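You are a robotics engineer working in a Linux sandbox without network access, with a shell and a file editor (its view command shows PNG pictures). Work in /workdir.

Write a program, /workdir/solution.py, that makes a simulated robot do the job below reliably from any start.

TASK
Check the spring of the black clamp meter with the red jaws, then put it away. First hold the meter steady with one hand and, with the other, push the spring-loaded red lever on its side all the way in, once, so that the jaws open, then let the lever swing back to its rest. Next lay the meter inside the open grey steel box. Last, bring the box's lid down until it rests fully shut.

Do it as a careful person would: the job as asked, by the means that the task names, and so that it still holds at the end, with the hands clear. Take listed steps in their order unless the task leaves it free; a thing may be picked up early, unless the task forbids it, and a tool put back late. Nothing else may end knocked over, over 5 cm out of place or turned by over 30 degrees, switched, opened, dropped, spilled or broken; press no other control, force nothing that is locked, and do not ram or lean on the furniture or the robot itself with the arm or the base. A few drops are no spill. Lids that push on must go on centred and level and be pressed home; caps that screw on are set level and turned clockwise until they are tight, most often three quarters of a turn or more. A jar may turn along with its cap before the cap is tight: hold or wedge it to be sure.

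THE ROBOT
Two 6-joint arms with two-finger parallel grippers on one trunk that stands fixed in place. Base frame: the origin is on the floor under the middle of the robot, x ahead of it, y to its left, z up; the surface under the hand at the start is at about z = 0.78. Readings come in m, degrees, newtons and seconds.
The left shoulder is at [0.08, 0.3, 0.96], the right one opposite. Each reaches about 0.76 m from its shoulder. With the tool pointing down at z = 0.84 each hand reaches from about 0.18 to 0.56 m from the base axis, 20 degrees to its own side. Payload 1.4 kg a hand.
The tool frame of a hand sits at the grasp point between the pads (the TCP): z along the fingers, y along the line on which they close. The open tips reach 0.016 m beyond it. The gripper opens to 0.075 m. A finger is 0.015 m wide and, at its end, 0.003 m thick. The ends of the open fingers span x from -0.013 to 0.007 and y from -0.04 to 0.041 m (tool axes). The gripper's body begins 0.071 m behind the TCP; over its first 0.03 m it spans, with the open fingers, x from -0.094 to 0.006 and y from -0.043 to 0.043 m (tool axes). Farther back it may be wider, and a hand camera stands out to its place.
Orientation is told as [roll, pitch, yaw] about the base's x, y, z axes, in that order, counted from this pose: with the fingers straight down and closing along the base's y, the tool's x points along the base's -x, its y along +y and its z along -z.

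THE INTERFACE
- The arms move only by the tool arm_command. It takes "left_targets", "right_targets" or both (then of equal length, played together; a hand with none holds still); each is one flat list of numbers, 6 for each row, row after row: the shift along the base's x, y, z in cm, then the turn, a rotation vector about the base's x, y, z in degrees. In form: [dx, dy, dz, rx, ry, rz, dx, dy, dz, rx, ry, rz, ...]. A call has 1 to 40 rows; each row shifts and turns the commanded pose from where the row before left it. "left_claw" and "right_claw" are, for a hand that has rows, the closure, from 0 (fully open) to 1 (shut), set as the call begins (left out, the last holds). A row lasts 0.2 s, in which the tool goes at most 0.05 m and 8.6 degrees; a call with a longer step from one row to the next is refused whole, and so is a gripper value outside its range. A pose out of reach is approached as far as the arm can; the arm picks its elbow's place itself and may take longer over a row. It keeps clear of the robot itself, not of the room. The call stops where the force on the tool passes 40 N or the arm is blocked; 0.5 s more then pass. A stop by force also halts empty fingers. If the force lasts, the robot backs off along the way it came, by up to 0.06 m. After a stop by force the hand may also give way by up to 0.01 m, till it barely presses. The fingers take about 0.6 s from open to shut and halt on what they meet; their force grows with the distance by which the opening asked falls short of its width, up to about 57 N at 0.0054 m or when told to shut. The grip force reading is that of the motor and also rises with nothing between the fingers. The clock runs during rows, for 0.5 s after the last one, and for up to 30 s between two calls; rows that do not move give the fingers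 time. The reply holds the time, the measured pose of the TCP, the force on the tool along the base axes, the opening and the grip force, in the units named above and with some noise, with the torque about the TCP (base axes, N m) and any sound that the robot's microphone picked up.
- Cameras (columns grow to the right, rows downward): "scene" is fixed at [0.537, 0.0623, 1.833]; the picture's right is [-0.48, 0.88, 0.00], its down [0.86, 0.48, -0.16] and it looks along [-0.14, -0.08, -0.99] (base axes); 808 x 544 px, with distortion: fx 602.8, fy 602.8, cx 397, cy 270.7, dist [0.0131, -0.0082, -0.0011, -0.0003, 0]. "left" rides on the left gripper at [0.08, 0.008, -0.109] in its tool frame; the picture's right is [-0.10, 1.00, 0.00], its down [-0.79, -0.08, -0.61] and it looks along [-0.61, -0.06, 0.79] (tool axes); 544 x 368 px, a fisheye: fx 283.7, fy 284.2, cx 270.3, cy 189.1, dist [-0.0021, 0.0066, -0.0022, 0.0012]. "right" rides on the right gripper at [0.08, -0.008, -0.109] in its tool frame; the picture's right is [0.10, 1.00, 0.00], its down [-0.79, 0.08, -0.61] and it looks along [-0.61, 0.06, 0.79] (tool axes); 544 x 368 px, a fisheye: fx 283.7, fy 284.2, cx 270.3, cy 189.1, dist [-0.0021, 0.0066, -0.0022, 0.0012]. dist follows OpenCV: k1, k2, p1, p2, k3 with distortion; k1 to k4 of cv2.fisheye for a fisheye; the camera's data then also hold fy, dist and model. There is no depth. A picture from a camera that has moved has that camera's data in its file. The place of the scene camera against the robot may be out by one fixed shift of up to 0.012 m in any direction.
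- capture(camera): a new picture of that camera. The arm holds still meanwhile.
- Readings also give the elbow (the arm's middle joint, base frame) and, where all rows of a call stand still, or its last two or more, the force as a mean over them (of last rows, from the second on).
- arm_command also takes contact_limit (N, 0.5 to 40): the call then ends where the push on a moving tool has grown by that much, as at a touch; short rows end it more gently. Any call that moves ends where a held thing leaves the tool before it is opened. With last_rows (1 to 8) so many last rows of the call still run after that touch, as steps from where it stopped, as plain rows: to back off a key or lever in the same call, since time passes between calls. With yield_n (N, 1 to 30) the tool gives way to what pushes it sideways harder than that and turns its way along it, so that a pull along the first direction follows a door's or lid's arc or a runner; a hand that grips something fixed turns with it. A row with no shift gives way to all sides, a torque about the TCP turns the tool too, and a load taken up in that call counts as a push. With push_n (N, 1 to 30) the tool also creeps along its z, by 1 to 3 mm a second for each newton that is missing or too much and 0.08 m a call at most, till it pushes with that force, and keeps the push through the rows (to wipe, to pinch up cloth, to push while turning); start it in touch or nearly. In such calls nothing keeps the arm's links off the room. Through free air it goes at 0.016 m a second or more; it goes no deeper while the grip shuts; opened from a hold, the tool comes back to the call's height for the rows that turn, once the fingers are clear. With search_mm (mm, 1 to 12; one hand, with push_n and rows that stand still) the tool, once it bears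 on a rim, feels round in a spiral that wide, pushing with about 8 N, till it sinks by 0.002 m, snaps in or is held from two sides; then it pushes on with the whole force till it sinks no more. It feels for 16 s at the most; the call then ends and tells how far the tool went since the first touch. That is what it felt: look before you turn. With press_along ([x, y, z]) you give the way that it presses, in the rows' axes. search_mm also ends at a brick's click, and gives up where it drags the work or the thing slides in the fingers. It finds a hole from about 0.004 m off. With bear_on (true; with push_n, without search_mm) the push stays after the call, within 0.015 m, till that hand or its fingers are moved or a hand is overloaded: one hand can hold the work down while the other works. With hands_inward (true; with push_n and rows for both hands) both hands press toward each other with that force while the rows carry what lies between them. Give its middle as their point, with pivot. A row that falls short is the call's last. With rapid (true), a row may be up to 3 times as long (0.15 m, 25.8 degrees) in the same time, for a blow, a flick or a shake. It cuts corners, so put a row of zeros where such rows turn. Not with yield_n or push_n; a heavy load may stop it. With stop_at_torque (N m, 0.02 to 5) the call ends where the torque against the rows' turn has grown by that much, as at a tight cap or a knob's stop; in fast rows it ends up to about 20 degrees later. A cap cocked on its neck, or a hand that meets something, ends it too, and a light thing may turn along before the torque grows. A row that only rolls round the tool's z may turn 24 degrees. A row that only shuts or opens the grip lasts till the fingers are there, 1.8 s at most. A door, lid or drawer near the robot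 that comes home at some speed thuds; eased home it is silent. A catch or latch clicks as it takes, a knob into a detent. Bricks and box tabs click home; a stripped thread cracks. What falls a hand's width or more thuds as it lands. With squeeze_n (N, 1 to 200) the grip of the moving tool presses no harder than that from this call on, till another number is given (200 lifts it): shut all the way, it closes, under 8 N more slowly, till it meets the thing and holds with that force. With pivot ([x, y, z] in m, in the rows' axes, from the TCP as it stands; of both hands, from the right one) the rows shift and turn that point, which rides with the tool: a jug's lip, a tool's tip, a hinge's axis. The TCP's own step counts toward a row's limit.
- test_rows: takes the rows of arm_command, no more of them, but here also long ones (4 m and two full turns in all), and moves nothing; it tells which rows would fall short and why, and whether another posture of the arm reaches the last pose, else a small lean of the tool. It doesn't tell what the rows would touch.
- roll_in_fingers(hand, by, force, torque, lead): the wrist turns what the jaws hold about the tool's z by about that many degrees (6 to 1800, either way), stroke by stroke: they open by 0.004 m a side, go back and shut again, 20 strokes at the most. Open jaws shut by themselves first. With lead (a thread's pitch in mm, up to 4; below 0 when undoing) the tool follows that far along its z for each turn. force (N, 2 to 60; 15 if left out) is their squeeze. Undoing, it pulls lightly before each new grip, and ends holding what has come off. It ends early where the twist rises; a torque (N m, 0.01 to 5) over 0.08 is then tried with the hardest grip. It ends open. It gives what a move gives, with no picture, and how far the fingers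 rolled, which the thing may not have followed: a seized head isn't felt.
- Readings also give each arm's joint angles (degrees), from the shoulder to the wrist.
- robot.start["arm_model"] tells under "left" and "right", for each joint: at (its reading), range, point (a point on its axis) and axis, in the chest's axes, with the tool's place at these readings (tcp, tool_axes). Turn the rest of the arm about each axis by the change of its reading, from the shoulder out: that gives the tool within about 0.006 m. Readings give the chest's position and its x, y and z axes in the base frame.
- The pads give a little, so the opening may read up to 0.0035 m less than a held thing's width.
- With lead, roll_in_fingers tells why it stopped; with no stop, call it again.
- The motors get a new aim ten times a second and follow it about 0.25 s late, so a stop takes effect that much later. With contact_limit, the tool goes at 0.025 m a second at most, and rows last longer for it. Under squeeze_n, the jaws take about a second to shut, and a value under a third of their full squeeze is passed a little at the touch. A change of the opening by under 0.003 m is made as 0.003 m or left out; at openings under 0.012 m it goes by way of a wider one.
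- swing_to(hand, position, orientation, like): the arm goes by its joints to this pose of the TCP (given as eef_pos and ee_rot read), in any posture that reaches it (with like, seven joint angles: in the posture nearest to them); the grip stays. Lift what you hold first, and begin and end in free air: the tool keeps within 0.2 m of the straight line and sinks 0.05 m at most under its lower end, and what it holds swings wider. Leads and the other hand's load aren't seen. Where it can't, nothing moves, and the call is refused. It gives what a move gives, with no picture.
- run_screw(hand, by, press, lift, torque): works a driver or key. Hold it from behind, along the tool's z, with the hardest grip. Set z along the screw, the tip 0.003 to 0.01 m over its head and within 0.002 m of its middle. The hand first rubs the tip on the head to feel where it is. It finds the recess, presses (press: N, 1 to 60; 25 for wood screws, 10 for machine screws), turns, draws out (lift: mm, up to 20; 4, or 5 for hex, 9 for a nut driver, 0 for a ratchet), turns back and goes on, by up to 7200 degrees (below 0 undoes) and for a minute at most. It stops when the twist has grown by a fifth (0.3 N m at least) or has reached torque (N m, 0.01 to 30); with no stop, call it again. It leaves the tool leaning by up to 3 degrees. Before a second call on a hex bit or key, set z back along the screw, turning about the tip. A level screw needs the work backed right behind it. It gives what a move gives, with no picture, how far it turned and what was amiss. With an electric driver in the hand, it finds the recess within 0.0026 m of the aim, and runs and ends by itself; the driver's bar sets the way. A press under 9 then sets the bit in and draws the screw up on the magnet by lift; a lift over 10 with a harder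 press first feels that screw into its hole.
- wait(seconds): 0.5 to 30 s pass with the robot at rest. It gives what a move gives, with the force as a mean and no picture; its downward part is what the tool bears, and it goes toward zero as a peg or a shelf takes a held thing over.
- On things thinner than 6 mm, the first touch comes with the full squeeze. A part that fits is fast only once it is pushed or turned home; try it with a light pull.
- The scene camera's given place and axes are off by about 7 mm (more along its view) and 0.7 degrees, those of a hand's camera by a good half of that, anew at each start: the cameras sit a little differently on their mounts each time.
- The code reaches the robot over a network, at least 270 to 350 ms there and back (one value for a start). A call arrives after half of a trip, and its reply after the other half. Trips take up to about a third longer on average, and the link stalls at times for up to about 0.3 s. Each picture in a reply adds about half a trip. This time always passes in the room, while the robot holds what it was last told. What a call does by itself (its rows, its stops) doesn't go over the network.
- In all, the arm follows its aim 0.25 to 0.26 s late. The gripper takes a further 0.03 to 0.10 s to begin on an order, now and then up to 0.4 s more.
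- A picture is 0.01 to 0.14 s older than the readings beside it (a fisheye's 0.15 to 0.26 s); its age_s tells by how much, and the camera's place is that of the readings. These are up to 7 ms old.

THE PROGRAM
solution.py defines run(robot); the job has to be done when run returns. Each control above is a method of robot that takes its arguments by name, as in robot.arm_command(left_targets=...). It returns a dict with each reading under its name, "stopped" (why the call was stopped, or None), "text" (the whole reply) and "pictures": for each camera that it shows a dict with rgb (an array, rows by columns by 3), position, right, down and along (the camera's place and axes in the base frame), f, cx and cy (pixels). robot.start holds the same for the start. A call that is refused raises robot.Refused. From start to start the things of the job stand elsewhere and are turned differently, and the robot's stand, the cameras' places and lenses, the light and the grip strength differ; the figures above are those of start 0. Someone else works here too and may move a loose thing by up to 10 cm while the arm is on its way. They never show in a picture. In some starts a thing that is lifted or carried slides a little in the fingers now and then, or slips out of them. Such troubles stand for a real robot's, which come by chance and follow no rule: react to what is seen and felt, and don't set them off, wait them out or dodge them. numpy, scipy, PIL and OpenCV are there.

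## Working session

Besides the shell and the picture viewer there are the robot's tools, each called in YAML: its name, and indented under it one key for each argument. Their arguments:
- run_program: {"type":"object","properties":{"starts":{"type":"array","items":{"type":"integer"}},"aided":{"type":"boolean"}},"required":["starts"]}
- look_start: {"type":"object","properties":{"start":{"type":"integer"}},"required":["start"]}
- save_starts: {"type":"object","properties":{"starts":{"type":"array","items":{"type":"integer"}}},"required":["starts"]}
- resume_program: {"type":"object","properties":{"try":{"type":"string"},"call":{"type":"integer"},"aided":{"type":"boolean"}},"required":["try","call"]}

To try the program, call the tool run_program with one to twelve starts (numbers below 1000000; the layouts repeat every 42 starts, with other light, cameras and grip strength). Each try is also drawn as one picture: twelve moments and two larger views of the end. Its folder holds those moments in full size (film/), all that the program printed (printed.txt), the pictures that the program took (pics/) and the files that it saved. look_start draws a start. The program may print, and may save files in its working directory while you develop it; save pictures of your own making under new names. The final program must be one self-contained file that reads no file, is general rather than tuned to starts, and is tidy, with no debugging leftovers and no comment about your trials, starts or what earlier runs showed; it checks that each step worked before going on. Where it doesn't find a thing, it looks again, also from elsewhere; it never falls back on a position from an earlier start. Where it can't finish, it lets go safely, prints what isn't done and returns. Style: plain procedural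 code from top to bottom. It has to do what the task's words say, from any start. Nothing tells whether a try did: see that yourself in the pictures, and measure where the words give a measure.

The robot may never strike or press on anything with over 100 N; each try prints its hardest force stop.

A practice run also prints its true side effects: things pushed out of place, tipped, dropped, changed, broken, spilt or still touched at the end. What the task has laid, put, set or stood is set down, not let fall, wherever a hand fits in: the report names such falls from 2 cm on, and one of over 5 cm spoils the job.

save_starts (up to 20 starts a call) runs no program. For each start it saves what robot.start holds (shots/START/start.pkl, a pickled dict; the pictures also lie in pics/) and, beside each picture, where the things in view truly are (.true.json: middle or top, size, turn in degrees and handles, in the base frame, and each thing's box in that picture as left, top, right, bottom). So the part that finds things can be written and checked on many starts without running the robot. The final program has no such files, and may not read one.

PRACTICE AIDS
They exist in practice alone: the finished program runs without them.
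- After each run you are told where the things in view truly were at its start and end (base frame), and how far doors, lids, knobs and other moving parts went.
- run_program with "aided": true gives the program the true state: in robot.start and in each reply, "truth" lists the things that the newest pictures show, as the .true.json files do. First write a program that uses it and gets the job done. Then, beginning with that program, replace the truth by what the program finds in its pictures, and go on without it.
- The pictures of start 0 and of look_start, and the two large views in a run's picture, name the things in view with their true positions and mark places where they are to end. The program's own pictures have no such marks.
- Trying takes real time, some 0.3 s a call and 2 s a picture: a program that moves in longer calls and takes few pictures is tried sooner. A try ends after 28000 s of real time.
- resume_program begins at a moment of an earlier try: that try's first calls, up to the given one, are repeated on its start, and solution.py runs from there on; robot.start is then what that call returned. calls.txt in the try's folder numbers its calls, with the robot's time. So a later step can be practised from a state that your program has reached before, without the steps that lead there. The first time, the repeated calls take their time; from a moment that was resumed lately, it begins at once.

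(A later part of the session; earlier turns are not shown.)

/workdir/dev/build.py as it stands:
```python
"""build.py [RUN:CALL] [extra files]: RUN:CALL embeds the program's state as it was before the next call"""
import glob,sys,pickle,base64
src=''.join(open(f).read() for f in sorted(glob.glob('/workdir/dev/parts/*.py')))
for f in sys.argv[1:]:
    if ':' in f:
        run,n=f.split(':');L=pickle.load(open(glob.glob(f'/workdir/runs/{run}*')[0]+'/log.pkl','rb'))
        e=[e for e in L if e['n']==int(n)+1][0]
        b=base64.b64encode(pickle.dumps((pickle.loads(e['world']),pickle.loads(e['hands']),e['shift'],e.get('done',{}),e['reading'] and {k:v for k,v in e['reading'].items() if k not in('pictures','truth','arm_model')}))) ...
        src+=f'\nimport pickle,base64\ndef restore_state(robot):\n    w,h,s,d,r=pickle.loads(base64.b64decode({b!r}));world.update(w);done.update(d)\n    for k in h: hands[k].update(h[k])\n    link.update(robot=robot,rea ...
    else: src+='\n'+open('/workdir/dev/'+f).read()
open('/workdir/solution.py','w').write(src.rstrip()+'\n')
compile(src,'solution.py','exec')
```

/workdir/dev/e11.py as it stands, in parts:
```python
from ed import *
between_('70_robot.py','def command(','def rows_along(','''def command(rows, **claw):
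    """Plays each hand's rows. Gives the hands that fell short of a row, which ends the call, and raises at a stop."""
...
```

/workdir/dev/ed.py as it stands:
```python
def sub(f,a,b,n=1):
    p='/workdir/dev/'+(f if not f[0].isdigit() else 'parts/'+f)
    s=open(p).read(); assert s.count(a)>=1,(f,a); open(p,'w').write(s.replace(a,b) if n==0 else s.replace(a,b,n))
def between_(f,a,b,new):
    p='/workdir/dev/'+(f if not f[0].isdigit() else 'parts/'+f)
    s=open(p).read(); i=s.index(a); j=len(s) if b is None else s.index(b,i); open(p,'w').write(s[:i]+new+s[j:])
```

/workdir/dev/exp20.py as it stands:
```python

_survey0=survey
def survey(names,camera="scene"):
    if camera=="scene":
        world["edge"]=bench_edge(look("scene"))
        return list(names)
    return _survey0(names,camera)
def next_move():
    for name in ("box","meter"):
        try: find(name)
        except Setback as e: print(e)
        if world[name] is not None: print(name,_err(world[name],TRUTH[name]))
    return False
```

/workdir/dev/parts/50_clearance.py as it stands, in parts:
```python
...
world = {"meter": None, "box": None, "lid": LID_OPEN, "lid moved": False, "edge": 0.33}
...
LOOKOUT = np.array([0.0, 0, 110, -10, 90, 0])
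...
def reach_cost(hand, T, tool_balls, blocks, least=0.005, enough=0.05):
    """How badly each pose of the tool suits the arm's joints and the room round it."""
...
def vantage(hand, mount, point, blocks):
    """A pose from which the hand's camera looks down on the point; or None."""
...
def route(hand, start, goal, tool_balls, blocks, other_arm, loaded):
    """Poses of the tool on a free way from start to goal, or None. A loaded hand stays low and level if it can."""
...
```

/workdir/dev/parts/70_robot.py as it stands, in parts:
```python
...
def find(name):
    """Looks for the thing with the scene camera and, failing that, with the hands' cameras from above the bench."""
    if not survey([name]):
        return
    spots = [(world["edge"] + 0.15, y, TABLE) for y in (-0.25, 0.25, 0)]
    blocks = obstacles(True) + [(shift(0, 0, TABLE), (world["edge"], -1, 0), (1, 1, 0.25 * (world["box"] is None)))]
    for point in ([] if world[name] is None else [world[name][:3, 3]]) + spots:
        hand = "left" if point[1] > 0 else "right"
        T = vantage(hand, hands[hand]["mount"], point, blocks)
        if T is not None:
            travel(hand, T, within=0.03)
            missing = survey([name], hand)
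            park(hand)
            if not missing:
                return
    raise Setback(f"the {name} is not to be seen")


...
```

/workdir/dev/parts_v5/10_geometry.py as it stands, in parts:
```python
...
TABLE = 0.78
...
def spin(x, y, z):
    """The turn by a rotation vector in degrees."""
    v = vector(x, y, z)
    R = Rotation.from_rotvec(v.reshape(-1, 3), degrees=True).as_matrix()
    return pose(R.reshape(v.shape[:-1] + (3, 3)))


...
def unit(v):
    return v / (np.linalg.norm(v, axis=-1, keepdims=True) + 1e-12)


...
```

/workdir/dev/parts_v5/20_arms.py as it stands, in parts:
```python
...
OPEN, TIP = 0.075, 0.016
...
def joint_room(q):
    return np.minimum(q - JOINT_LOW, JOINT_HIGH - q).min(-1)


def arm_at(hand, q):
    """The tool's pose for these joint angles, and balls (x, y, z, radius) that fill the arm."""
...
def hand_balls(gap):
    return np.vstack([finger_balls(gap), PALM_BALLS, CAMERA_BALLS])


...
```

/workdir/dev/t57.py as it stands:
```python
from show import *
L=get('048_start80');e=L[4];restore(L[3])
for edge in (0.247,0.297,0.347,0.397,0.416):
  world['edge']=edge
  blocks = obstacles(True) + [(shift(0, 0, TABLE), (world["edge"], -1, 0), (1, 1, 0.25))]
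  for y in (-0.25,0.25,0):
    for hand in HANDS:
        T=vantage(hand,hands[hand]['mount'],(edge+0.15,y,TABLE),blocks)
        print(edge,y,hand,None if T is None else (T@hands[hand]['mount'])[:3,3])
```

```bash
cd /workdir/dev; cat > e1.py <<'E'
from ed import *
between_('50_clearance.py','def vantage(','def route(','''def vantage(hand, mount, point, blocks):
    """A pose from which the hand's camera looks down on the point, past the fingers' tips; or None."""
    off = np.random.default_rng(0).normal(0, 1, (40000, 6))
    q = LOOKOUT + off * [40, 25, 25, 40, 25, 25]
    T = arm_at(hand, q)[0]
    eye = T @ mount @ spin(18, 0, 0)
    sight = point - eye[:, :3, 3]
    distance, centred = np.linalg.norm(sight, axis=1), np.sum(unit(sight) * eye[:, :3, 2], 1)
    good = (centred > 0.9) & (unit(sight)[:, 2] < -0.55) & (abs(distance - 0.38) < 0.13) & (joint_room(q) > 0)
    cost = (reach_cost(hand, T[good], hand_balls(OPEN), blocks, 0.035, 0.06) + 0.2 * np.sum(off[good] ** 2, 1)
            + (10 * unit(sight)[:, 2] - 30 * centred)[good])
    return T[good][cost.argmin()] if np.isfinite(cost).any() else None


''')
E
python e1.py; awk 'length>120' parts/*; python t57.py; python build.py exp20.py debug.py
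```

```text
0.247 -0.25 left [0.2261 0.0172 1.1203]
0.247 -0.25 right [ 0.2223 -0.3107  1.1832]
0.247 0.25 left [0.2141 0.3129 1.1829]
0.247 0.25 right [ 0.2655 -0.0536  1.1639]
0.247 0 left [0.2161 0.241  1.1636]
0.247 0 right [ 0.2238 -0.2377  1.1649]
0.297 -0.25 left [0.2261 0.0172 1.1203]
0.297 -0.25 right [ 0.2223 -0.3107  1.1832]
0.297 0.25 left [0.2141 0.3129 1.1829]
0.297 0.25 right [ 0.2265 -0.009   1.1226]
0.297 0 left [0.2161 0.241  1.1636]
0.297 0 right [ 0.2238 -0.2377  1.1649]
0.347 -0.25 left [ 0.1671 -0.0241  1.0534]
0.347 -0.25 right [ 0.2308 -0.2467  1.1742]
0.347 0.25 left [0.2247 0.2409 1.1756]
0.347 0.25 right [0.169  0.0322 1.0551]
0.347 0 left [0.3085 0.2064 1.1565]
0.347 0 right [ 0.1904 -0.1966  1.1316]
0.397 -0.25 left [0.3179 0.0409 1.0965]
0.397 -0.25 right [ 0.239  -0.3089  1.1334]
0.397 0.25 left [0.231  0.3113 1.1324]
0.397 0.25 right [ 0.321  -0.034   1.1004]
0.397 0 left [0.3085 0.2064 1.1565]
0.397 0 right [ 0.2163 -0.2049  1.1004]
0.416 -0.25 left [0.3179 0.0409 1.0965]
0.416 -0.25 right [ 0.239  -0.3089  1.1334]
0.416 0.25 left [0.231  0.3113 1.1324]
0.416 0.25 right [ 0.321  -0.034   1.1004]
0.416 0 left [0.3085 0.2064 1.1565]
0.416 0 right [ 0.315  -0.2014  1.1586]
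```

run_program:
  starts: [80,0,12,20,7]
  aided: true

```text
start 80: the program ran to its end; ended at 52 s after 17 calls; force stops 0; side effects: none; picture: runs/057_start80/film.png
truly, at the start (base frame, m): clamp meter middle [0.468, -0.286, 0.795], turned -84.0 degrees; clamp meter jaw lever middle [0.446, -0.334, 0.795], turned to -0.0 degrees (shut 0.0, open 24.0); cash box top [0.53, -0.002, 0.784], turned -179.0 degrees; cash box lid middle [0.532, -0.132, 0.914], turned to 105.0 degrees (shut 0.0, open 105.0); cash box middle [0.53, -0.002, 0.806], turned -179.0 degrees; bit case latch middle [0.692, -0.461, 0.825], turned to -0.0 degrees (shut 0.0, open 100.0); inner red case latch middle [0.741, 0.376, 0.864], turned to 0.0 degrees (shut 0.0, open 110.0); bit case lid middle [0.814, -0.447, 0.835], turned to -0.0 degrees (shut 0.0, open 100.0)
truly, at the end (base frame, m): clamp meter middle [0.468, -0.286, 0.795], turned -84.0 degrees; clamp meter jaw lever middle [0.446, -0.334, 0.795], turned to -0.0 degrees (shut 0.0, open 24.0); cash box top [0.53, -0.002, 0.784], turned -179.0 degrees; cash box lid middle [0.532, -0.132, 0.914], turned to 105.0 degrees (shut 0.0, open 105.0)
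truly, parts that move: clamp meter jaw lever turns from 0 (shut) to 24 (open) degrees: -0 at the start, -0 to -0 on the way, -0 at the end; cash box lid turns from 0 (shut) to 105 (open) degrees: 105 at the start, 105 to 105 on the way, 105 at the end; bit case latch turns from 0 (shut) to 100 (open) degrees: -0 at the start, -0 to -0 on the way, -0 at the end; inner red case latch turns from 0 (shut) to 110 (open) degrees: 0 at the start, 0 to 0 on the way, 0 at the end; bit case lid turns from 0 (shut) to 100 (open) degrees: -0 at the start, -0 to -0 on the way, -0 at the end
box [16.1 17.   0.   0.   0.  -0.9]
meter [13.   0.3  0.   0.   0.  -0.8]
Not done: pushing the lever all the way in; seeing the lever swing back; laying the meter in the box; shutting the lid

start 0: the program ran to its end; ended at 60 s after 17 calls; force stops 0; side effects: none; picture: runs/057_start0/film.png
truly, at the start (base frame, m): clamp meter middle [0.496, -0.248, 0.795], turned 83.0 degrees; clamp meter jaw lever middle [0.527, -0.206, 0.795], turned to -0.0 degrees (shut 0.0, open 24.0); cash box top [0.568, 0.152, 0.784], turned 89.0 degrees; cash box lid middle [0.438, 0.155, 0.914], turned to 105.0 degrees (shut 0.0, open 105.0); cash box middle [0.568, 0.152, 0.806], turned 89.0 degrees; bit case latch middle [0.692, -0.411, 0.825], turned to -0.0 degrees (shut 0.0, open 100.0); bit case lid middle [0.814, -0.397, 0.835], turned to -0.0 degrees (shut 0.0, open 100.0); wooden bit case middle [0.81, -0.398, 0.804], turned -83.0 degrees
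truly, at the end (base frame, m): clamp meter middle [0.496, -0.248, 0.795], turned 83.0 degrees; clamp meter jaw lever middle [0.527, -0.206, 0.795], turned to -0.0 degrees (shut 0.0, open 24.0); cash box top [0.568, 0.152, 0.784], turned 89.0 degrees; cash box lid middle [0.438, 0.155, 0.914], turned to 105.0 degrees (shut 0.0, open 105.0)
truly, parts that move: clamp meter jaw lever turns from 0 (shut) to 24 (open) degrees: -0 at the start, -0 to -0 on the way, -0 at the end; cash box lid turns from 0 (shut) to 105 (open) degrees: 105 at the start, 105 to 105 on the way, 105 at the end; bit case latch turns from 0 (shut) to 100 (open) degrees: -0 at the start, -0 to -0 on the way, -0 at the end; bit case lid turns from 0 (shut) to 100 (open) degrees: -0 at the start, -0 to -0 on the way, -0 at the end
box [-0.8  8.   0.   0.   0.  -1.3]
meter [ 6.3  3.1  0.   0.   0.  -2.3]
Not done: pushing the lever all the way in; seeing the lever swing back; laying the meter in the box; shutting the lid

start 12: the program ran to its end; ended at 60 s after 17 calls; force stops 0; side effects: none; picture: runs/057_start12/film.png
truly, at the start (base frame, m): clamp meter middle [0.362, -0.252, 0.795], turned -131.0 degrees; clamp meter jaw lever middle [0.312, -0.27, 0.795], turned to -0.0 degrees (shut 0.0, open 24.0); cash box top [0.397, 0.2, 0.784], turned -88.0 degrees; cash box lid middle [0.527, 0.204, 0.914], turned to 105.0 degrees (shut 0.0, open 105.0); cash box middle [0.397, 0.2, 0.806], turned -88.0 degrees; bit case latch middle [0.642, -0.411, 0.825], turned to -0.0 degrees (shut 0.0, open 100.0); inner red case latch middle [0.691, 0.426, 0.864], turned to 0.0 degrees (shut 0.0, open 110.0); bit case lid middle [0.764, -0.397, 0.835], turned to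 -0.0 degrees (shut 0.0, open 100.0); wooden bit case middle [0.76, -0.398, 0.804], turned -83.0 degrees; grinding point middle [0.813, -0.28, 0.813], turned -84.0 degrees; grinding point middle [0.815, -0.298, 0.813], turned -83.0 degrees; grinding point middle [0.818, -0.316, 0.813], turned -83.0 degrees; grinding point middle [0.82, -0.334, 0.813], turned -83.0 degrees; grinding point middle [0.824, -0.371, 0.813], turned -83.0 degrees; grinding point middle [0.828, -0.407, 0.813], turned -83.0 degrees
truly, at the end (base frame, m): clamp meter middle [0.362, -0.252, 0.795], turned -131.0 degrees; clamp meter jaw lever middle [0.312, -0.27, 0.795], turned to -0.0 degrees (shut 0.0, open 24.0); cash box top [0.397, 0.2, 0.784], turned -88.0 degrees; cash box lid middle [0.527, 0.204, 0.914], turned to 105.0 degrees (shut 0.0, open 105.0); cash box middle [0.397, 0.2, 0.806], turned -88.0 degrees; bit case latch middle [0.642, -0.411, 0.825], turned to -0.0 degrees (shut 0.0, open 100.0)
truly, parts that move: clamp meter jaw lever turns from 0 (shut) to 24 (open) degrees: -0 at the start, -0 to -0 on the way, -0 at the end; cash box lid turns from 0 (shut) to 105 (open) degrees: 105 at the start, 105 to 105 on the way, 105 at the end; bit case latch turns from 0 (shut) to 100 (open) degrees: -0 at the start, -0 to -0 on the way, -0 at the end; inner red case latch turns from 0 (shut) to 110 (open) degrees: 0 at the start, 0 to 0 on the way, 0 at the end; bit case lid turns from 0 (shut) to 100 (open) degrees: -0 at the start, -0 to -0 on the way, -0 at the end
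box [ 9.2 29.   0.   0.   0.  -1.7]
the meter is not to be seen
Not done: pushing the lever all the way in; seeing the lever swing back; laying the meter in the box; shutting the lid

start 20: the program ran to its end; ended at 68 s after 20 calls; force stops 0; side effects: none; picture: runs/057_start20/film.png
truly, at the start (base frame, m): clamp meter middle [0.349, -0.186, 0.795], turned -108.0 degrees; clamp meter jaw lever middle [0.31, -0.221, 0.795], turned to -0.0 degrees (shut 0.0, open 24.0); cash box top [0.471, 0.078, 0.784], turned -174.0 degrees; cash box lid middle [0.485, -0.051, 0.914], turned to 105.0 degrees (shut 0.0, open 105.0); cash box middle [0.471, 0.078, 0.806], turned -174.0 degrees; bit case latch middle [0.642, -0.411, 0.825], turned to -0.0 degrees (shut 0.0, open 100.0); inner red case latch middle [0.691, 0.426, 0.864], turned to 0.0 degrees (shut 0.0, open 110.0); bit case lid middle [0.764, -0.397, 0.835], turned to -0.0 degrees (shut 0.0, open 100.0); wooden bit case middle [0.76, -0.398, 0.804], turned -83.0 degrees; grinding point middle [0.813, -0.28, 0.813], turned -84.0 degrees; grinding point middle [0.815, -0.298, 0.813], turned -83.0 degrees; grinding point middle [0.818, -0.316, 0.813], turned -83.0 degrees; grinding point middle [0.82, -0.334, 0.813], turned -83.0 degrees; grinding point middle [0.824, -0.371, 0.813], turned -83.0 degrees
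truly, at the end (base frame, m): clamp meter middle [0.349, -0.186, 0.795], turned -108.0 degrees; clamp meter jaw lever middle [0.31, -0.221, 0.795], turned to -0.0 degrees (shut 0.0, open 24.0); cash box top [0.471, 0.078, 0.784], turned -174.0 degrees; cash box lid middle [0.485, -0.051, 0.914], turned to 105.0 degrees (shut 0.0, open 105.0); bit case latch middle [0.642, -0.411, 0.825], turned to -0.0 degrees (shut 0.0, open 100.0)
truly, parts that move: clamp meter jaw lever turns from 0 (shut) to 24 (open) degrees: -0 at the start, -0 to -0 on the way, -0 at the end; cash box lid turns from 0 (shut) to 105 (open) degrees: 105 at the start, 105 to 105 on the way, 105 at the end; bit case latch turns from 0 (shut) to 100 (open) degrees: -0 at the start, -0 to -0 on the way, -0 at the end; inner red case latch turns from 0 (shut) to 110 (open) degrees: 0 at the start, 0 to 0 on the way, 0 at the end; bit case lid turns from 0 (shut) to 100 (open) degrees: -0 at the start, -0 to -0 on the way, -0 at the end
box [-26.8   0.4   0.    0.    0.   -0.2]
meter [-12.2   8.7   0.    0.    0.   -1.2]
Not done: pushing the lever all the way in; seeing the lever swing back; laying the meter in the box; shutting the lid

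start 7: the program ran to its end; ended at 34 s after 11 calls; force stops 0; side effects: none; picture: runs/057_start7/film.png
truly, at the start (base frame, m): clamp meter middle [0.453, -0.177, 0.795], turned -176.0 degrees; clamp meter jaw lever middle [0.406, -0.154, 0.795], turned to -0.0 degrees (shut 0.0, open 24.0); cash box top [0.534, 0.022, 0.784], turned -69.0 degrees; cash box lid middle [0.656, 0.068, 0.914], turned to 105.0 degrees (shut 0.0, open 105.0); bit case latch middle [0.642, -0.461, 0.825], turned to -0.0 degrees (shut 0.0, open 100.0); inner red case latch middle [0.691, 0.376, 0.864], turned to 0.0 degrees (shut 0.0, open 110.0); cash box middle [0.534, 0.022, 0.806], turned -69.0 degrees; bit case lid middle [0.764, -0.447, 0.835], turned to -0.0 degrees (shut 0.0, open 100.0); wooden bit case middle [0.76, -0.448, 0.804], turned -83.0 degrees; grinding point middle [0.813, -0.33, 0.813], turned -84.0 degrees; grinding point middle [0.815, -0.348, 0.813], turned -83.0 degrees; grinding point middle [0.818, -0.366, 0.813], turned -83.0 degrees; grinding point middle [0.82, -0.384, 0.813], turned -83.0 degrees; grinding point middle [0.824, -0.421, 0.813], turned -83.0 degrees; outer red case latch middle [0.686, 0.635, 0.864], turned to 0.0 degrees (shut 0.0, open 110.0); grinding point middle [0.826, -0.439, 0.813], turned -83.0 degrees
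truly, at the end (base frame, m): clamp meter middle [0.453, -0.177, 0.795], turned -176.0 degrees; clamp meter jaw lever middle [0.406, -0.154, 0.795], turned to -0.0 degrees (shut 0.0, open 24.0); cash box top [0.534, 0.022, 0.784], turned -69.0 degrees; cash box lid middle [0.656, 0.068, 0.914], turned to 105.0 degrees (shut 0.0, open 105.0); bit case latch middle [0.642, -0.461, 0.825], turned to -0.0 degrees (shut 0.0, open 100.0)
truly, parts that move: clamp meter jaw lever turns from 0 (shut) to 24 (open) degrees: -0 at the start, -0 to -0 on the way, -0 at the end; cash box lid turns from 0 (shut) to 105 (open) degrees: 105 at the start, 105 to 105 on the way, 105 at the end; bit case latch turns from 0 (shut) to 100 (open) degrees: -0 at the start, -0 to -0 on the way, -0 at the end; inner red case latch turns from 0 (shut) to 110 (open) degrees: 0 at the start, 0 to 0 on the way, 0 at the end; bit case lid turns from 0 (shut) to 100 (open) degrees: -0 at the start, -0 to -0 on the way, -0 at the end; outer red case latch turns from 0 (shut) to 110 (open) degrees: 0 at the start, 0 to 0 on the way, 0 at the end
box [25.2 -6.8  0.   0.   0.  -1.2]
meter [15.9  4.5  0.   0.   0.  -2. ]
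Not done: pushing the lever all the way in; seeing the lever swing back; laying the meter in the box; shutting the lid
```

```bash
cd /workdir/dev; cat ../runs/057_start12/trace.txt | tail -22; python build.py debug.py
```

```text
5 t16 r 19  [ 325.9 -278.5 1116.2] F [-3.8 -2.  -5.1] gap 75.0 
6 cap right lever -0.0 lid 105.0 M (362 -252 795 y-131) 0 B (397 200 780 y-88) 0
  fit 6 box 0.74/291 a105.0 mv101 n6
  survey missing [] edge 0.304 (406 229 780 y-90)
7 t22 r 20  [ 236.6 -553.4  947. ] F [-2.4  4.8 -1.4] gap 75.0 
8 cap scene lever -0.0 lid 105.0 M (362 -252 795 y-131) 0 B (397 200 780 y-88) 0
  survey missing ['meter'] edge 0.304 (406 229 780 y-90)
9 t28 r 17  [ 406.1 -250.9  943.5] F [-4.3 -1.9 -1.8] gap 75.0 
10 cap right lever -0.0 lid 105.0 M (362 -252 795 y-131) 0 B (397 200 780 y-88) 0
  fit 10 meter 0.28/54 a-0.0 mv15 n6
  survey missing ['meter'] edge 0.304 (406 229 780 y-90)
11 t34 r 17  [ 238.9 -552.6  947.4] F [-0.3  1.9 -0.4] gap 75.0 
12 t38 l 16  [408.9 250.1 944.1] F [-7.3  1.9 -2.2] gap 75.0 
13 cap left lever -0.0 lid 105.0 M (362 -252 795 y-131) 0 B (397 200 780 y-88) 0
  fit 13 meter 0.12/149 a0.0 mv0 n6
  survey missing ['meter'] edge 0.304 (406 229 780 y-90)
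14 t45 l 17  [237.1 552.4 945.2] F [-2.  -3.5 -1.5] gap 75.0 
15 t52 r 27  [390.2 -70.6 946.6] F [-4.  -4.  -1.4] gap 75.0 
16 cap right lever -0.0 lid 105.0 M (362 -252 795 y-131) 0 B (397 200 780 y-88) 0
  fit 16 meter 0.16/155 a0.0 mv0 n6
  survey missing ['meter'] edge 0.304 (406 229 780 y-90)
17 t60 r 27  [ 238.9 -553.2  946.2] F [-2.7  5.3 -2. ] gap 75.0 
```

```bash
cd /workdir/dev; cat > e1.py <<'E'
from ed import *
sub('70_robot.py','spots = [(world["edge"] + 0.15, y, TABLE) for y in (-0.25, 0.25, 0)]','spots = [(world["edge"] + x, y, TABLE) for x in (0.15, 0.05) for y in (-0.25, 0.25, 0)]')
E
python e1.py; python build.py debug.py
```

```text
(no output)
```

run_program:
  starts: [80,1013,1052,1104,1107,1089,1020,1033]
  aided: true

```text
start 80: the program ran to its end; ended at 359 s after 175 calls; force stops 0; side effects: none; picture: runs/058_start80/film.png
truly, at the start (base frame, m): clamp meter middle [0.468, -0.286, 0.795], turned -84.0 degrees; clamp meter jaw lever middle [0.446, -0.334, 0.795], turned to -0.0 degrees (shut 0.0, open 24.0); cash box top [0.53, -0.002, 0.784], turned -179.0 degrees; cash box lid middle [0.532, -0.132, 0.914], turned to 105.0 degrees (shut 0.0, open 105.0); cash box middle [0.53, -0.002, 0.806], turned -179.0 degrees; bit case latch middle [0.692, -0.461, 0.825], turned to -0.0 degrees (shut 0.0, open 100.0); inner red case latch middle [0.741, 0.376, 0.864], turned to 0.0 degrees (shut 0.0, open 110.0); bit case lid middle [0.814, -0.447, 0.835], turned to -0.0 degrees (shut 0.0, open 100.0)
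truly, at the end (base frame, m): clamp meter middle [0.528, -0.001, 0.799], turned 1.0 degrees; clamp meter jaw lever middle [0.574, -0.027, 0.799], turned to -0.0 degrees (shut 0.0, open 24.0); cash box lid middle [0.53, 0.0, 0.856], turned to -0.0 degrees (shut 0.0, open 105.0)
truly, parts that move: clamp meter jaw lever turns from 0 (shut) to 24 (open) degrees: -0 at the start, -0 to 24 on the way, -0 at the end; cash box lid turns from 0 (shut) to 105 (open) degrees: 105 at the start, -0 to 105 on the way, -0 at the end; bit case latch turns from 0 (shut) to 100 (open) degrees: -0 at the start, -0 to -0 on the way, -0 at the end; inner red case latch turns from 0 (shut) to 110 (open) degrees: 0 at the start, 0 to 0 on the way, 0 at the end; bit case lid turns from 0 (shut) to 100 (open) degrees: -0 at the start, -0 to -0 on the way, -0 at the end; carton end flap turns from -70 (shut) to 40 (open) degrees: -0.1 at the start, -0.1 to -0.1 on the way, -0.1 at the end; carton bottom flap turns from -100 (shut) to 30 (open) degrees: 0.1 at the start, 0.1 to 0.1 on the way, 0.1 at the end
Done: the spring is checked and the meter is shut in the box.

start 1013: the program ran to its end; ended at 263 s after 126 calls; force stops 0; side effects: none; picture: runs/058_start1013/film.png
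truly, at the start (base frame, m): clamp meter middle [0.382, -0.101, 0.795], turned -9.0 degrees; clamp meter jaw lever middle [0.423, -0.134, 0.795], turned to -0.0 degrees (shut 0.0, open 24.0); cash box top [0.504, 0.213, 0.784], turned 59.0 degrees; cash box lid middle [0.392, 0.279, 0.914], turned to 105.0 degrees (shut 0.0, open 105.0); bit case latch middle [0.642, -0.361, 0.825], turned to -0.0 degrees (shut 0.0, open 100.0); cash box middle [0.504, 0.213, 0.806], turned 59.0 degrees; bit case lid middle [0.764, -0.347, 0.835], turned to -0.0 degrees (shut 0.0, open 100.0); wooden bit case middle [0.76, -0.348, 0.804], turned -83.0 degrees; inner red case latch middle [0.691, 0.476, 0.864], turned to 0.0 degrees (shut 0.0, open 110.0); grinding point middle [0.815, -0.248, 0.813], turned -83.0 degrees; grinding point middle [0.818, -0.266, 0.813], turned -83.0 degrees; grinding point middle [0.813, -0.23, 0.813], turned -84.0 degrees; grinding point middle [0.82, -0.284, 0.813], turned -83.0 degrees; grinding point middle [0.824, -0.321, 0.813], turned -83.0 degrees; grinding point middle [0.826, -0.339, 0.813], turned -83.0 degrees; grinding point middle [0.828, -0.357, 0.813], turned -83.0 degrees
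truly, at the end (base frame, m): clamp meter middle [0.504, 0.206, 0.799], turned -120.0 degrees; clamp meter jaw lever middle [0.458, 0.18, 0.799], turned to -0.0 degrees (shut 0.0, open 24.0); cash box lid middle [0.507, 0.212, 0.856], turned to -0.0 degrees (shut 0.0, open 105.0)
truly, parts that move: clamp meter jaw lever turns from 0 (shut) to 24 (open) degrees: -0 at the start, -0 to 24 on the way, -0 at the end; cash box lid turns from 0 (shut) to 105 (open) degrees: 105 at the start, -0 to 105 on the way, -0 at the end; bit case latch turns from 0 (shut) to 100 (open) degrees: -0 at the start, -0 to -0 on the way, -0 at the end; bit case lid turns from 0 (shut) to 100 (open) degrees: -0 at the start, -0 to -0 on the way, -0 at the end; inner red case latch turns from 0 (shut) to 110 (open) degrees: 0 at the start, 0 to 0 on the way, 0 at the end; carton end flap turns from -70 (shut) to 40 (open) degrees: -0.1 at the start, -0.1 to -0.1 on the way, -0.1 at the end; carton bottom flap turns from -100 (shut) to 30 (open) degrees: 0.1 at the start, 0.1 to 0.1 on the way, 0.1 at the end; carton top flap turns from -60 (shut) to 65 (open) degrees: 0 at the start, 0 to 0 on the way, 0 at the end
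Done: the spring is checked and the meter is shut in the box.

start 1052: the program ran to its end; ended at 230 s after 119 calls; force stops 0; side effects: none; picture: runs/058_start1052/film.png
truly, at the start (base frame, m): clamp meter middle [0.4, -0.275, 0.795], turned 75.0 degrees; clamp meter jaw lever middle [0.437, -0.237, 0.795], turned to -0.0 degrees (shut 0.0, open 24.0); cash box top [0.448, 0.069, 0.784], turned -11.0 degrees; cash box lid middle [0.473, 0.197, 0.914], turned to 105.0 degrees (shut 0.0, open 105.0); cash box middle [0.448, 0.069, 0.806], turned -11.0 degrees; bit case latch middle [0.642, -0.411, 0.825], turned to -0.0 degrees (shut 0.0, open 100.0); inner red case latch middle [0.691, 0.426, 0.864], turned to 0.0 degrees (shut 0.0, open 110.0); bit case lid middle [0.764, -0.397, 0.835], turned to -0.0 degrees (shut 0.0, open 100.0); wooden bit case middle [0.76, -0.398, 0.804], turned -83.0 degrees; grinding point middle [0.813, -0.28, 0.813], turned -84.0 degrees; grinding point middle [0.815, -0.298, 0.813], turned -83.0 degrees; grinding point middle [0.818, -0.316, 0.813], turned -83.0 degrees; grinding point middle [0.82, -0.334, 0.813], turned -83.0 degrees; grinding point middle [0.824, -0.371, 0.813], turned -83.0 degrees; grinding point middle [0.826, -0.389, 0.813], turned -83.0 degrees; grinding point middle [0.828, -0.407, 0.813], turned -83.0 degrees
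truly, at the end (base frame, m): clamp meter middle [0.447, 0.074, 0.799], turned -11.0 degrees; cash box lid middle [0.448, 0.067, 0.856], turned to -0.0 degrees (shut 0.0, open 105.0); bit case latch middle [0.642, -0.411, 0.825], turned to -0.0 degrees (shut 0.0, open 100.0)
truly, parts that move: clamp meter jaw lever turns from 0 (shut) to 24 (open) degrees: -0 at the start, -0 to 24 on the way, -0 at the end; cash box lid turns from 0 (shut) to 105 (open) degrees: 105 at the start, -0 to 105 on the way, -0 at the end; bit case latch turns from 0 (shut) to 100 (open) degrees: -0 at the start, -0 to -0 on the way, -0 at the end; inner red case latch turns from 0 (shut) to 110 (open) degrees: 0 at the start, 0 to 0 on the way, 0 at the end; bit case lid turns from 0 (shut) to 100 (open) degrees: -0 at the start, -0 to -0 on the way, -0 at the end; outer red case latch turns from 0 (shut) to 110 (open) degrees: 0 at the start, 0 to 0 on the way, 0 at the end
Done: the spring is checked and the meter is shut in the box.

start 1104: the program ran to its end; ended at 305 s after 154 calls; force stops 0; side effects: none; picture: runs/058_start1104/film.png
truly, at the start (base frame, m): clamp meter middle [0.362, -0.252, 0.795], turned -131.0 degrees; clamp meter jaw lever middle [0.312, -0.27, 0.795], turned to -0.0 degrees (shut 0.0, open 24.0); cash box top [0.397, 0.2, 0.784], turned -88.0 degrees; cash box lid middle [0.527, 0.204, 0.914], turned to 105.0 degrees (shut 0.0, open 105.0); cash box middle [0.397, 0.2, 0.806], turned -88.0 degrees; bit case latch middle [0.642, -0.411, 0.825], turned to -0.0 degrees (shut 0.0, open 100.0); inner red case latch middle [0.691, 0.426, 0.864], turned to 0.0 degrees (shut 0.0, open 110.0); bit case lid middle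 [0.764, -0.397, 0.835], turned to -0.0 degrees (shut 0.0, open 100.0); wooden bit case middle [0.76, -0.398, 0.804], turned -83.0 degrees; grinding point middle [0.813, -0.28, 0.813], turned -84.0 degrees; grinding point middle [0.815, -0.298, 0.813], turned -83.0 degrees; grinding point middle [0.826, -0.389, 0.813], turned -83.0 degrees; grinding point middle [0.828, -0.407, 0.813], turned -83.0 degrees
truly, at the end (base frame, m): clamp meter middle [0.401, 0.19, 0.799], turned 92.0 degrees; clamp meter jaw lever middle [0.426, 0.237, 0.799], turned to -0.0 degrees (shut 0.0, open 24.0); cash box top [0.397, 0.2, 0.784], turned -88.0 degrees; cash box lid middle [0.395, 0.2, 0.856], turned to -0.0 degrees (shut 0.0, open 105.0); cash box middle [0.397, 0.2, 0.806], turned -88.0 degrees; bit case latch middle [0.642, -0.411, 0.825], turned to -0.0 degrees (shut 0.0, open 100.0)
truly, parts that move: clamp meter jaw lever turns from 0 (shut) to 24 (open) degrees: -0 at the start, -0 to 23.7 on the way, -0 at the end; cash box lid turns from 0 (shut) to 105 (open) degrees: 105 at the start, -0 to 105 on the way, -0 at the end; bit case latch turns from 0 (shut) to 100 (open) degrees: -0 at the start, -0 to -0 on the way, -0 at the end; inner red case latch turns from 0 (shut) to 110 (open) degrees: 0 at the start, 0 to 0 on the way, 0 at the end; bit case lid turns from 0 (shut) to 100 (open) degrees: -0 at the start, -0 to -0 on the way, -0 at the end; carton end flap turns from -70 (shut) to 40 (open) degrees: -0.1 at the start, -0.1 to -0.1 on the way, -0.1 at the end; carton bottom flap turns from -100 (shut) to 30 (open) degrees: 0.1 at the start, 0.1 to 0.1 on the way, 0.1 at the end; carton top flap turns from -60 (shut) to 65 (open) degrees: 0 at the start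, 0 to 0 on the way, 0 at the end
Setback: the meter is not where it was
Note: the robot stopped (stopped in row 4 (left hand): the arm was blocked (hand on something outside); the commanded pose is now the measured one)
Done: the spring is checked and the meter is shut in the box.

start 1107: the program ran to its end; ended at 348 s after 170 calls; force stops 0; side effects: none; picture: runs/058_start1107/film.png
truly, at the start (base frame, m): clamp meter middle [0.49, -0.166, 0.795], turned 73.0 degrees; clamp meter jaw lever middle [0.528, -0.13, 0.795], turned to -0.0 degrees (shut 0.0, open 24.0); cash box top [0.482, 0.287, 0.784], turned 179.0 degrees; cash box lid middle [0.48, 0.157, 0.914], turned to 105.0 degrees (shut 0.0, open 105.0); cash box middle [0.482, 0.287, 0.806], turned 179.0 degrees; bit case latch middle [0.692, -0.411, 0.825], turned to -0.0 degrees (shut 0.0, open 100.0); bit case lid middle [0.814, -0.397, 0.835], turned to -0.0 degrees (shut 0.0, open 100.0); wooden bit case middle [0.81, -0.398, 0.804], turned -83.0 degrees
truly, at the end (base frame, m): clamp meter middle [0.481, 0.285, 0.799], turned 179.0 degrees; clamp meter jaw lever middle [0.435, 0.312, 0.799], turned to -0.0 degrees (shut 0.0, open 24.0); cash box lid middle [0.482, 0.289, 0.856], turned to -0.0 degrees (shut 0.0, open 105.0); cash box middle [0.482, 0.287, 0.806], turned 179.0 degrees
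truly, parts that move: clamp meter jaw lever turns from 0 (shut) to 24 (open) degrees: -0 at the start, -0 to 24 on the way, -0 at the end; cash box lid turns from 0 (shut) to 105 (open) degrees: 105 at the start, -0 to 105 on the way, -0 at the end; bit case latch turns from 0 (shut) to 100 (open) degrees: -0 at the start, -0 to -0 on the way, -0 at the end; bit case lid turns from 0 (shut) to 100 (open) degrees: -0 at the start, -0 to -0 on the way, -0 at the end; inner red case latch turns from 0 (shut) to 110 (open) degrees: 0 at the start, 0 to 0 on the way, 0 at the end; red case lid turns from 0 (shut) to 100 (open) degrees: -0 at the start, -0 to -0 on the way, -0 at the end; outer red case latch turns from 0 (shut) to 110 (open) degrees: 0 at the start, 0 to 0 on the way, 0 at the end
Setback: the robot stopped (stopped in row 11 (right hand): the held thing left the tool; the commanded pose is now the measured one)
Done: the spring is checked and the meter is shut in the box.

start 1089: the program ran to its end; ended at 298 s after 146 calls; force stops 0; side effects: none; picture: runs/058_start1089/film.png
truly, at the start (base frame, m): clamp meter middle [0.411, -0.275, 0.795], turned 164.0 degrees; clamp meter jaw lever middle [0.375, -0.237, 0.795], turned to -0.0 degrees (shut 0.0, open 24.0); cash box top [0.416, 0.055, 0.784], turned 37.0 degrees; cash box lid middle [0.337, 0.159, 0.914], turned to 105.0 degrees (shut 0.0, open 105.0); cash box middle [0.416, 0.055, 0.806], turned 37.0 degrees; bit case lid middle [0.714, -0.397, 0.835], turned to -0.0 degrees (shut 0.0, open 100.0); wooden bit case middle [0.71, -0.398, 0.804], turned -83.0 degrees; inner red case latch middle [0.641, 0.426, 0.864], turned to 0.0 degrees (shut 0.0, open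 110.0)
truly, at the end (base frame, m): clamp meter middle [0.414, 0.052, 0.799], turned 37.0 degrees; clamp meter jaw lever middle [0.467, 0.058, 0.799], turned to -0.0 degrees (shut 0.0, open 24.0); cash box top [0.416, 0.055, 0.784], turned 37.0 degrees; cash box lid middle [0.417, 0.053, 0.856], turned to -0.0 degrees (shut 0.0, open 105.0); bit case latch middle [0.592, -0.411, 0.825], turned to -0.0 degrees (shut 0.0, open 100.0); inner red case latch middle [0.641, 0.426, 0.864], turned to 0.0 degrees (shut 0.0, open 110.0)
truly, parts that move: clamp meter jaw lever turns from 0 (shut) to 24 (open) degrees: -0 at the start, -0 to 24 on the way, -0 at the end; cash box lid turns from 0 (shut) to 105 (open) degrees: 105 at the start, -0 to 105 on the way, -0 at the end; bit case lid turns from 0 (shut) to 100 (open) degrees: -0 at the start, -0 to -0 on the way, -0 at the end; inner red case latch turns from 0 (shut) to 110 (open) degrees: 0 at the start, 0 to 0 on the way, 0 at the end; outer red case latch turns from 0 (shut) to 110 (open) degrees: 0 at the start, 0 to 0 on the way, 0 at the end; bit case latch turns from 0 (shut) to 100 (open) degrees: -0 at the start, -0 to -0 on the way, -0 at the end; carton end flap turns from -70 (shut) to 40 (open) degrees: -0.1 at the start, -0.1 to -0.1 on the way, -0.1 at the end
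Setback: the meter is not where it was
Done: the spring is checked and the meter is shut in the box.

start 1020: the program ran to its end; ended at 279 s after 145 calls; force stops 0; side effects: none; picture: runs/058_start1020/film.png
truly, at the start (base frame, m): clamp meter middle [0.362, -0.252, 0.795], turned -131.0 degrees; clamp meter jaw lever middle [0.312, -0.27, 0.795], turned to -0.0 degrees (shut 0.0, open 24.0); cash box top [0.397, 0.2, 0.784], turned -88.0 degrees; cash box lid middle [0.527, 0.204, 0.914], turned to 105.0 degrees (shut 0.0, open 105.0); cash box middle [0.397, 0.2, 0.806], turned -88.0 degrees; bit case latch middle [0.642, -0.411, 0.825], turned to -0.0 degrees (shut 0.0, open 100.0); inner red case latch middle [0.691, 0.426, 0.864], turned to 0.0 degrees (shut 0.0, open 110.0); bit case lid middle [0.764, -0.397, 0.835], turned to -0.0 degrees (shut 0.0, open 100.0); wooden bit case middle [0.76, -0.398, 0.804], turned -83.0 degrees; grinding point middle [0.824, -0.371, 0.813], turned -83.0 degrees; grinding point middle [0.826, -0.389, 0.813], turned -83.0 degrees; grinding point middle [0.828, -0.407, 0.813], turned -83.0 degrees
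truly, at the end (base frame, m): clamp meter middle [0.401, 0.193, 0.799], turned 91.0 degrees; clamp meter jaw lever middle [0.426, 0.24, 0.799], turned to -0.0 degrees (shut 0.0, open 24.0); cash box top [0.397, 0.2, 0.784], turned -88.0 degrees; cash box lid middle [0.395, 0.2, 0.856], turned to -0.0 degrees (shut 0.0, open 105.0); cash box middle [0.397, 0.2, 0.806], turned -88.0 degrees
truly, parts that move: clamp meter jaw lever turns from 0 (shut) to 24 (open) degrees: -0 at the start, -0 to 24 on the way, -0 at the end; cash box lid turns from 0 (shut) to 105 (open) degrees: 105 at the start, -0 to 105 on the way, -0 at the end; bit case latch turns from 0 (shut) to 100 (open) degrees: -0 at the start, -0 to -0 on the way, -0 at the end; inner red case latch turns from 0 (shut) to 110 (open) degrees: 0 at the start, 0 to 0 on the way, 0 at the end; bit case lid turns from 0 (shut) to 100 (open) degrees: -0 at the start, -0 to -0 on the way, -0 at the end; carton end flap turns from -70 (shut) to 40 (open) degrees: -0.1 at the start, -0.1 to -0.1 on the way, -0.1 at the end; carton bottom flap turns from -100 (shut) to 30 (open) degrees: 0.1 at the start, 0.1 to 0.1 on the way, 0.1 at the end; carton top flap turns from -60 (shut) to 65 (open) degrees: 0 at the start, 0 to 0 on the way, 0 at the end
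Done: the spring is checked and the meter is shut in the box.

start 1033: the program ran to its end; ended at 252 s after 129 calls; force stops 0; side effects: none; picture: runs/058_start1033/film.png
truly, at the start (base frame, m): clamp meter middle [0.516, -0.189, 0.795], turned 18.0 degrees; clamp meter jaw lever middle [0.568, -0.2, 0.795], turned to -0.0 degrees (shut 0.0, open 24.0); cash box top [0.56, 0.208, 0.784], turned 148.0 degrees; cash box lid middle [0.49, 0.098, 0.914], turned to 105.0 degrees (shut 0.0, open 105.0); cash box middle [0.56, 0.208, 0.806], turned 148.0 degrees; bit case latch middle [0.742, -0.411, 0.825], turned to -0.0 degrees (shut 0.0, open 100.0)
truly, at the end (base frame, m): clamp meter middle [0.562, 0.211, 0.799], turned -32.0 degrees; cash box lid middle [0.561, 0.21, 0.856], turned to -0.0 degrees (shut 0.0, open 105.0)
truly, parts that move: clamp meter jaw lever turns from 0 (shut) to 24 (open) degrees: -0 at the start, -0 to 24 on the way, -0 at the end; cash box lid turns from 0 (shut) to 105 (open) degrees: 105 at the start, -0 to 105 on the way, -0 at the end; bit case latch turns from 0 (shut) to 100 (open) degrees: -0 at the start, -0 to -0 on the way, -0 at the end; bit case lid turns from 0 (shut) to 100 (open) degrees: -0 at the start, -0 to -0 on the way, -0 at the end; carton end flap turns from -70 (shut) to 40 (open) degrees: -0.1 at the start, -0.1 to -0.1 on the way, -0.1 at the end; inner red case latch turns from 0 (shut) to 110 (open) degrees: 0 at the start, 0 to 0 on the way, 0 at the end
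Done: the spring is checked and the meter is shut in the box.
```

```bash
cd /workdir/dev; grep -n -B30 -A22 'blocked' ../runs/058_start1104/trace.txt | cut -c1-200; grep -h '==\|!!' ../runs/058_start1104/trace.txt
```

```text
93-48 t110 l 3  [ 422.7 -174.   813.8] F [ 4.2 -2.5  0. ] gap 0.0 
94-49 cap left lever -0.0 lid 105.0 M (395 -224 795 y145) 0 B (397 200 780 y-88) 0
95-  adopt left offset [  2.   29.4 -16.1] twist [-4.8 -1.   0.9] mount 1.00
96-  fit 49 meter 0.94/150 a0.0 mv63 n1
97-50 t112 l 2  [ 421.1 -175.9  815.1] F [-0.6  1.9 -1.5] gap 0.0 
98-51 cap left lever -0.0 lid 105.0 M (395 -224 795 y145) 0 B (397 200 780 y-88) 0
99-  adopt left offset [  2.4  28.9 -17.6] twist [-4.6 -0.6  0.8] mount 1.00
100-  fit 51 meter 0.92/152 a0.0 mv63 n1
101-52 t114 l 1  [ 419.2 -181.9  820.5] F [-1.1  1.5 -0.3] gap 0.0 
102-53 t114 l 1  [ 418.9 -186.6  825.1] F [-2.7  3.7 -0.8] gap 0.0 
103-54 t116 l 1  [ 416.4 -190.1  824.3] F [-2.9  4.2  1.4] gap 0.0 
104-55 t117 l 2  [ 417.6 -193.4  819.1] F [-4.5  6.5  1.2] gap 0.0 
105-56 t118 l 1  [ 416.6 -194.   818.8] F [-1.   3.7  1.6] gap 0.0 
106-57 t119 l 1  [ 416.3 -194.4  818.3] F [-2.3  4.7  2.3] gap 0.0 
107-58 t120 l 1  [ 416.1 -194.8  818.4] F [-0.9  5.1  1.4] gap 0.0 
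108-59 t121 l 1  [ 415.7 -195.4  819. ] F [2.3 2.6 1.8] gap 0.0 
109-60 t122 l 1  [ 414.8 -196.7  819.3] F [ 5.7 -0.9 -0.3] gap 0.0 
110-61 t123 l 1  [ 414.  -197.6  818.8] F [-0.4  7.3  1.6] gap 0.0 
111-62 t124 l 1  [ 413.1 -199.9  818.2] F [-4.8 11.1  1.9] gap 0.0 
112-63 t125 l 2  [ 412.9 -204.8  818.8] F [-1.7  8.7  0.6] gap 0.0 
113-64 t126 l 1  [ 412.5 -207.2  819. ] F [ 1.8  6.2 -0.7] gap 0.0 
114-65 t127 l 1  [ 411.9 -208.2  818.9] F [2.3 6.1 1.5] gap 0.0 
115-66 t129 l 4  [ 406.9 -215.1  816.2] F [ 3.7 12.1  1.4] gap 0.0 heard: thud
116-67 cap left lever 23.6 lid 105.0 M (394 -228 795 y147) 0 B (397 200 780 y-88) 0
117-68 cap right lever 23.7 lid 105.0 M (394 -228 795 y147) 0 B (397 200 780 y-88) 0
118-69 cap scene lever 23.7 lid 105.0 M (394 -228 795 y147) 0 B (397 200 780 y-88) 0
119-  fit 67 meter 0.87/180 a23.0 mv45 n3
120-  fit 68 meter 0.95/121 a23.2 mv13 n3
121-  fit 69 meter 0.76/22 a24.6 mv3 n3
122-  angle 23.0 true 23.7 pusher at [  0.6 -29.    3.6]
123:70 t133 l 4 stopped in row 4 (left hand): the arm was blocked (hand on something outside); the commanded pose is now the measured one [ 409.7 -211.6  814.8] F [-1.2  4.1  1.4] gap 0.0 stops so far
124-71 t135 l 6  [ 416.9 -181.5  815.4] F [ 5.4 -4.8 -1.9] gap 0.0 stops so far: 1
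125-72 t136 l 3  [ 419.4 -173.8  815.3] F [ 0.8 -1.4 -2.1] gap 0.0 stops so far: 1
126-73 cap left lever -0.0 lid 105.0 M (393 -233 795 y147) 0 B (397 200 780 y-88) 0
127-74 cap right lever -0.0 lid 105.0 M (393 -233 795 y147) 0 B (397 200 780 y-88) 0
128-75 cap scene lever -0.0 lid 105.0 M (393 -233 795 y147) 0 B (397 200 780 y-88) 0
129-  fit 73 meter 0.96/135 a-0.0 mv59 n3
130-  fit 74 meter 0.96/145 a0.1 mv33 n3
131-  fit 75 meter 0.86/64 a1.0 mv31 n3
132-  angle -0.0 true -0.0 pusher at [ 14.  -70.    2.7]
133-76 t141 l 8  [ 440.5 -154.5  871. ] F [-5.   3.2 -2.1] gap 0.0 stops so far: 1
134-77 t148 l 29  [225.8 548.  949.2] F [-1.4 -3.7 -1.7] gap 0.0 stops so far: 1
135-78 t149 l 1  [225.6 547.9 948.9] F [-0.5 -2.3 -1.3] gap 74.7 stops so far: 1
136-79 t151 r 1  [ 433.  -252.1  803.3] F [-0.2 -0.1  0.6] gap 74.7 stops so far: 1
137-80 t153 r 8  [ 435.6 -249.7  859.2] F [ 0.3  0.  -2.2] gap 74.7 stops so far: 1
138-81 t156 r 9  [ 395.4 -233.3  943.3] F [ 1.5 -0.9 -1.3] gap 74.7 stops so far: 1
139-82 t160 r 15  [ 232.8 -544.3  948.7] F [ 1.8 -2.1  0.1] gap 74.7 stops so far: 1
140-83 cap scene lever -0.0 lid 105.0 M (393 -231 795 y147) 0 B (397 200 780 y-88) 0
141-  fit 83 box 0.78/232 a105.0 mv61 n1
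142-  survey missing [] edge 0.300 (391 -215 795 y147) (393 209 780 y-88)
143-84 cap scene lever -0.0 lid 105.0 M (393 -231 795 y147) 0 B (397 200 780 y-88) 0
144-  fit 84 meter 0.82/213 a-0.0 mv46 n1
145-  survey missing [] edge 0.300 (391 -217 795 y148) (393 209 780 y-88)
== carry right g6 roll0 to (360 -125 795 y150) from (358 -239 795 y-131)
== check right g10 p22 from (358 -125 795 y151)
  !! spot the meter is not where it was
  !! next_move the meter is not where it was
== check right g9 p39 from (393 -210 795 y145)
== carry right g6 roll0 to (360 -25 795 y165) from (391 -217 795 y148)
== carry left g3 roll0 to (393 209 799 y92) BOX from (360 -25 795 y165)
== lid ('right', 10, 12)
```

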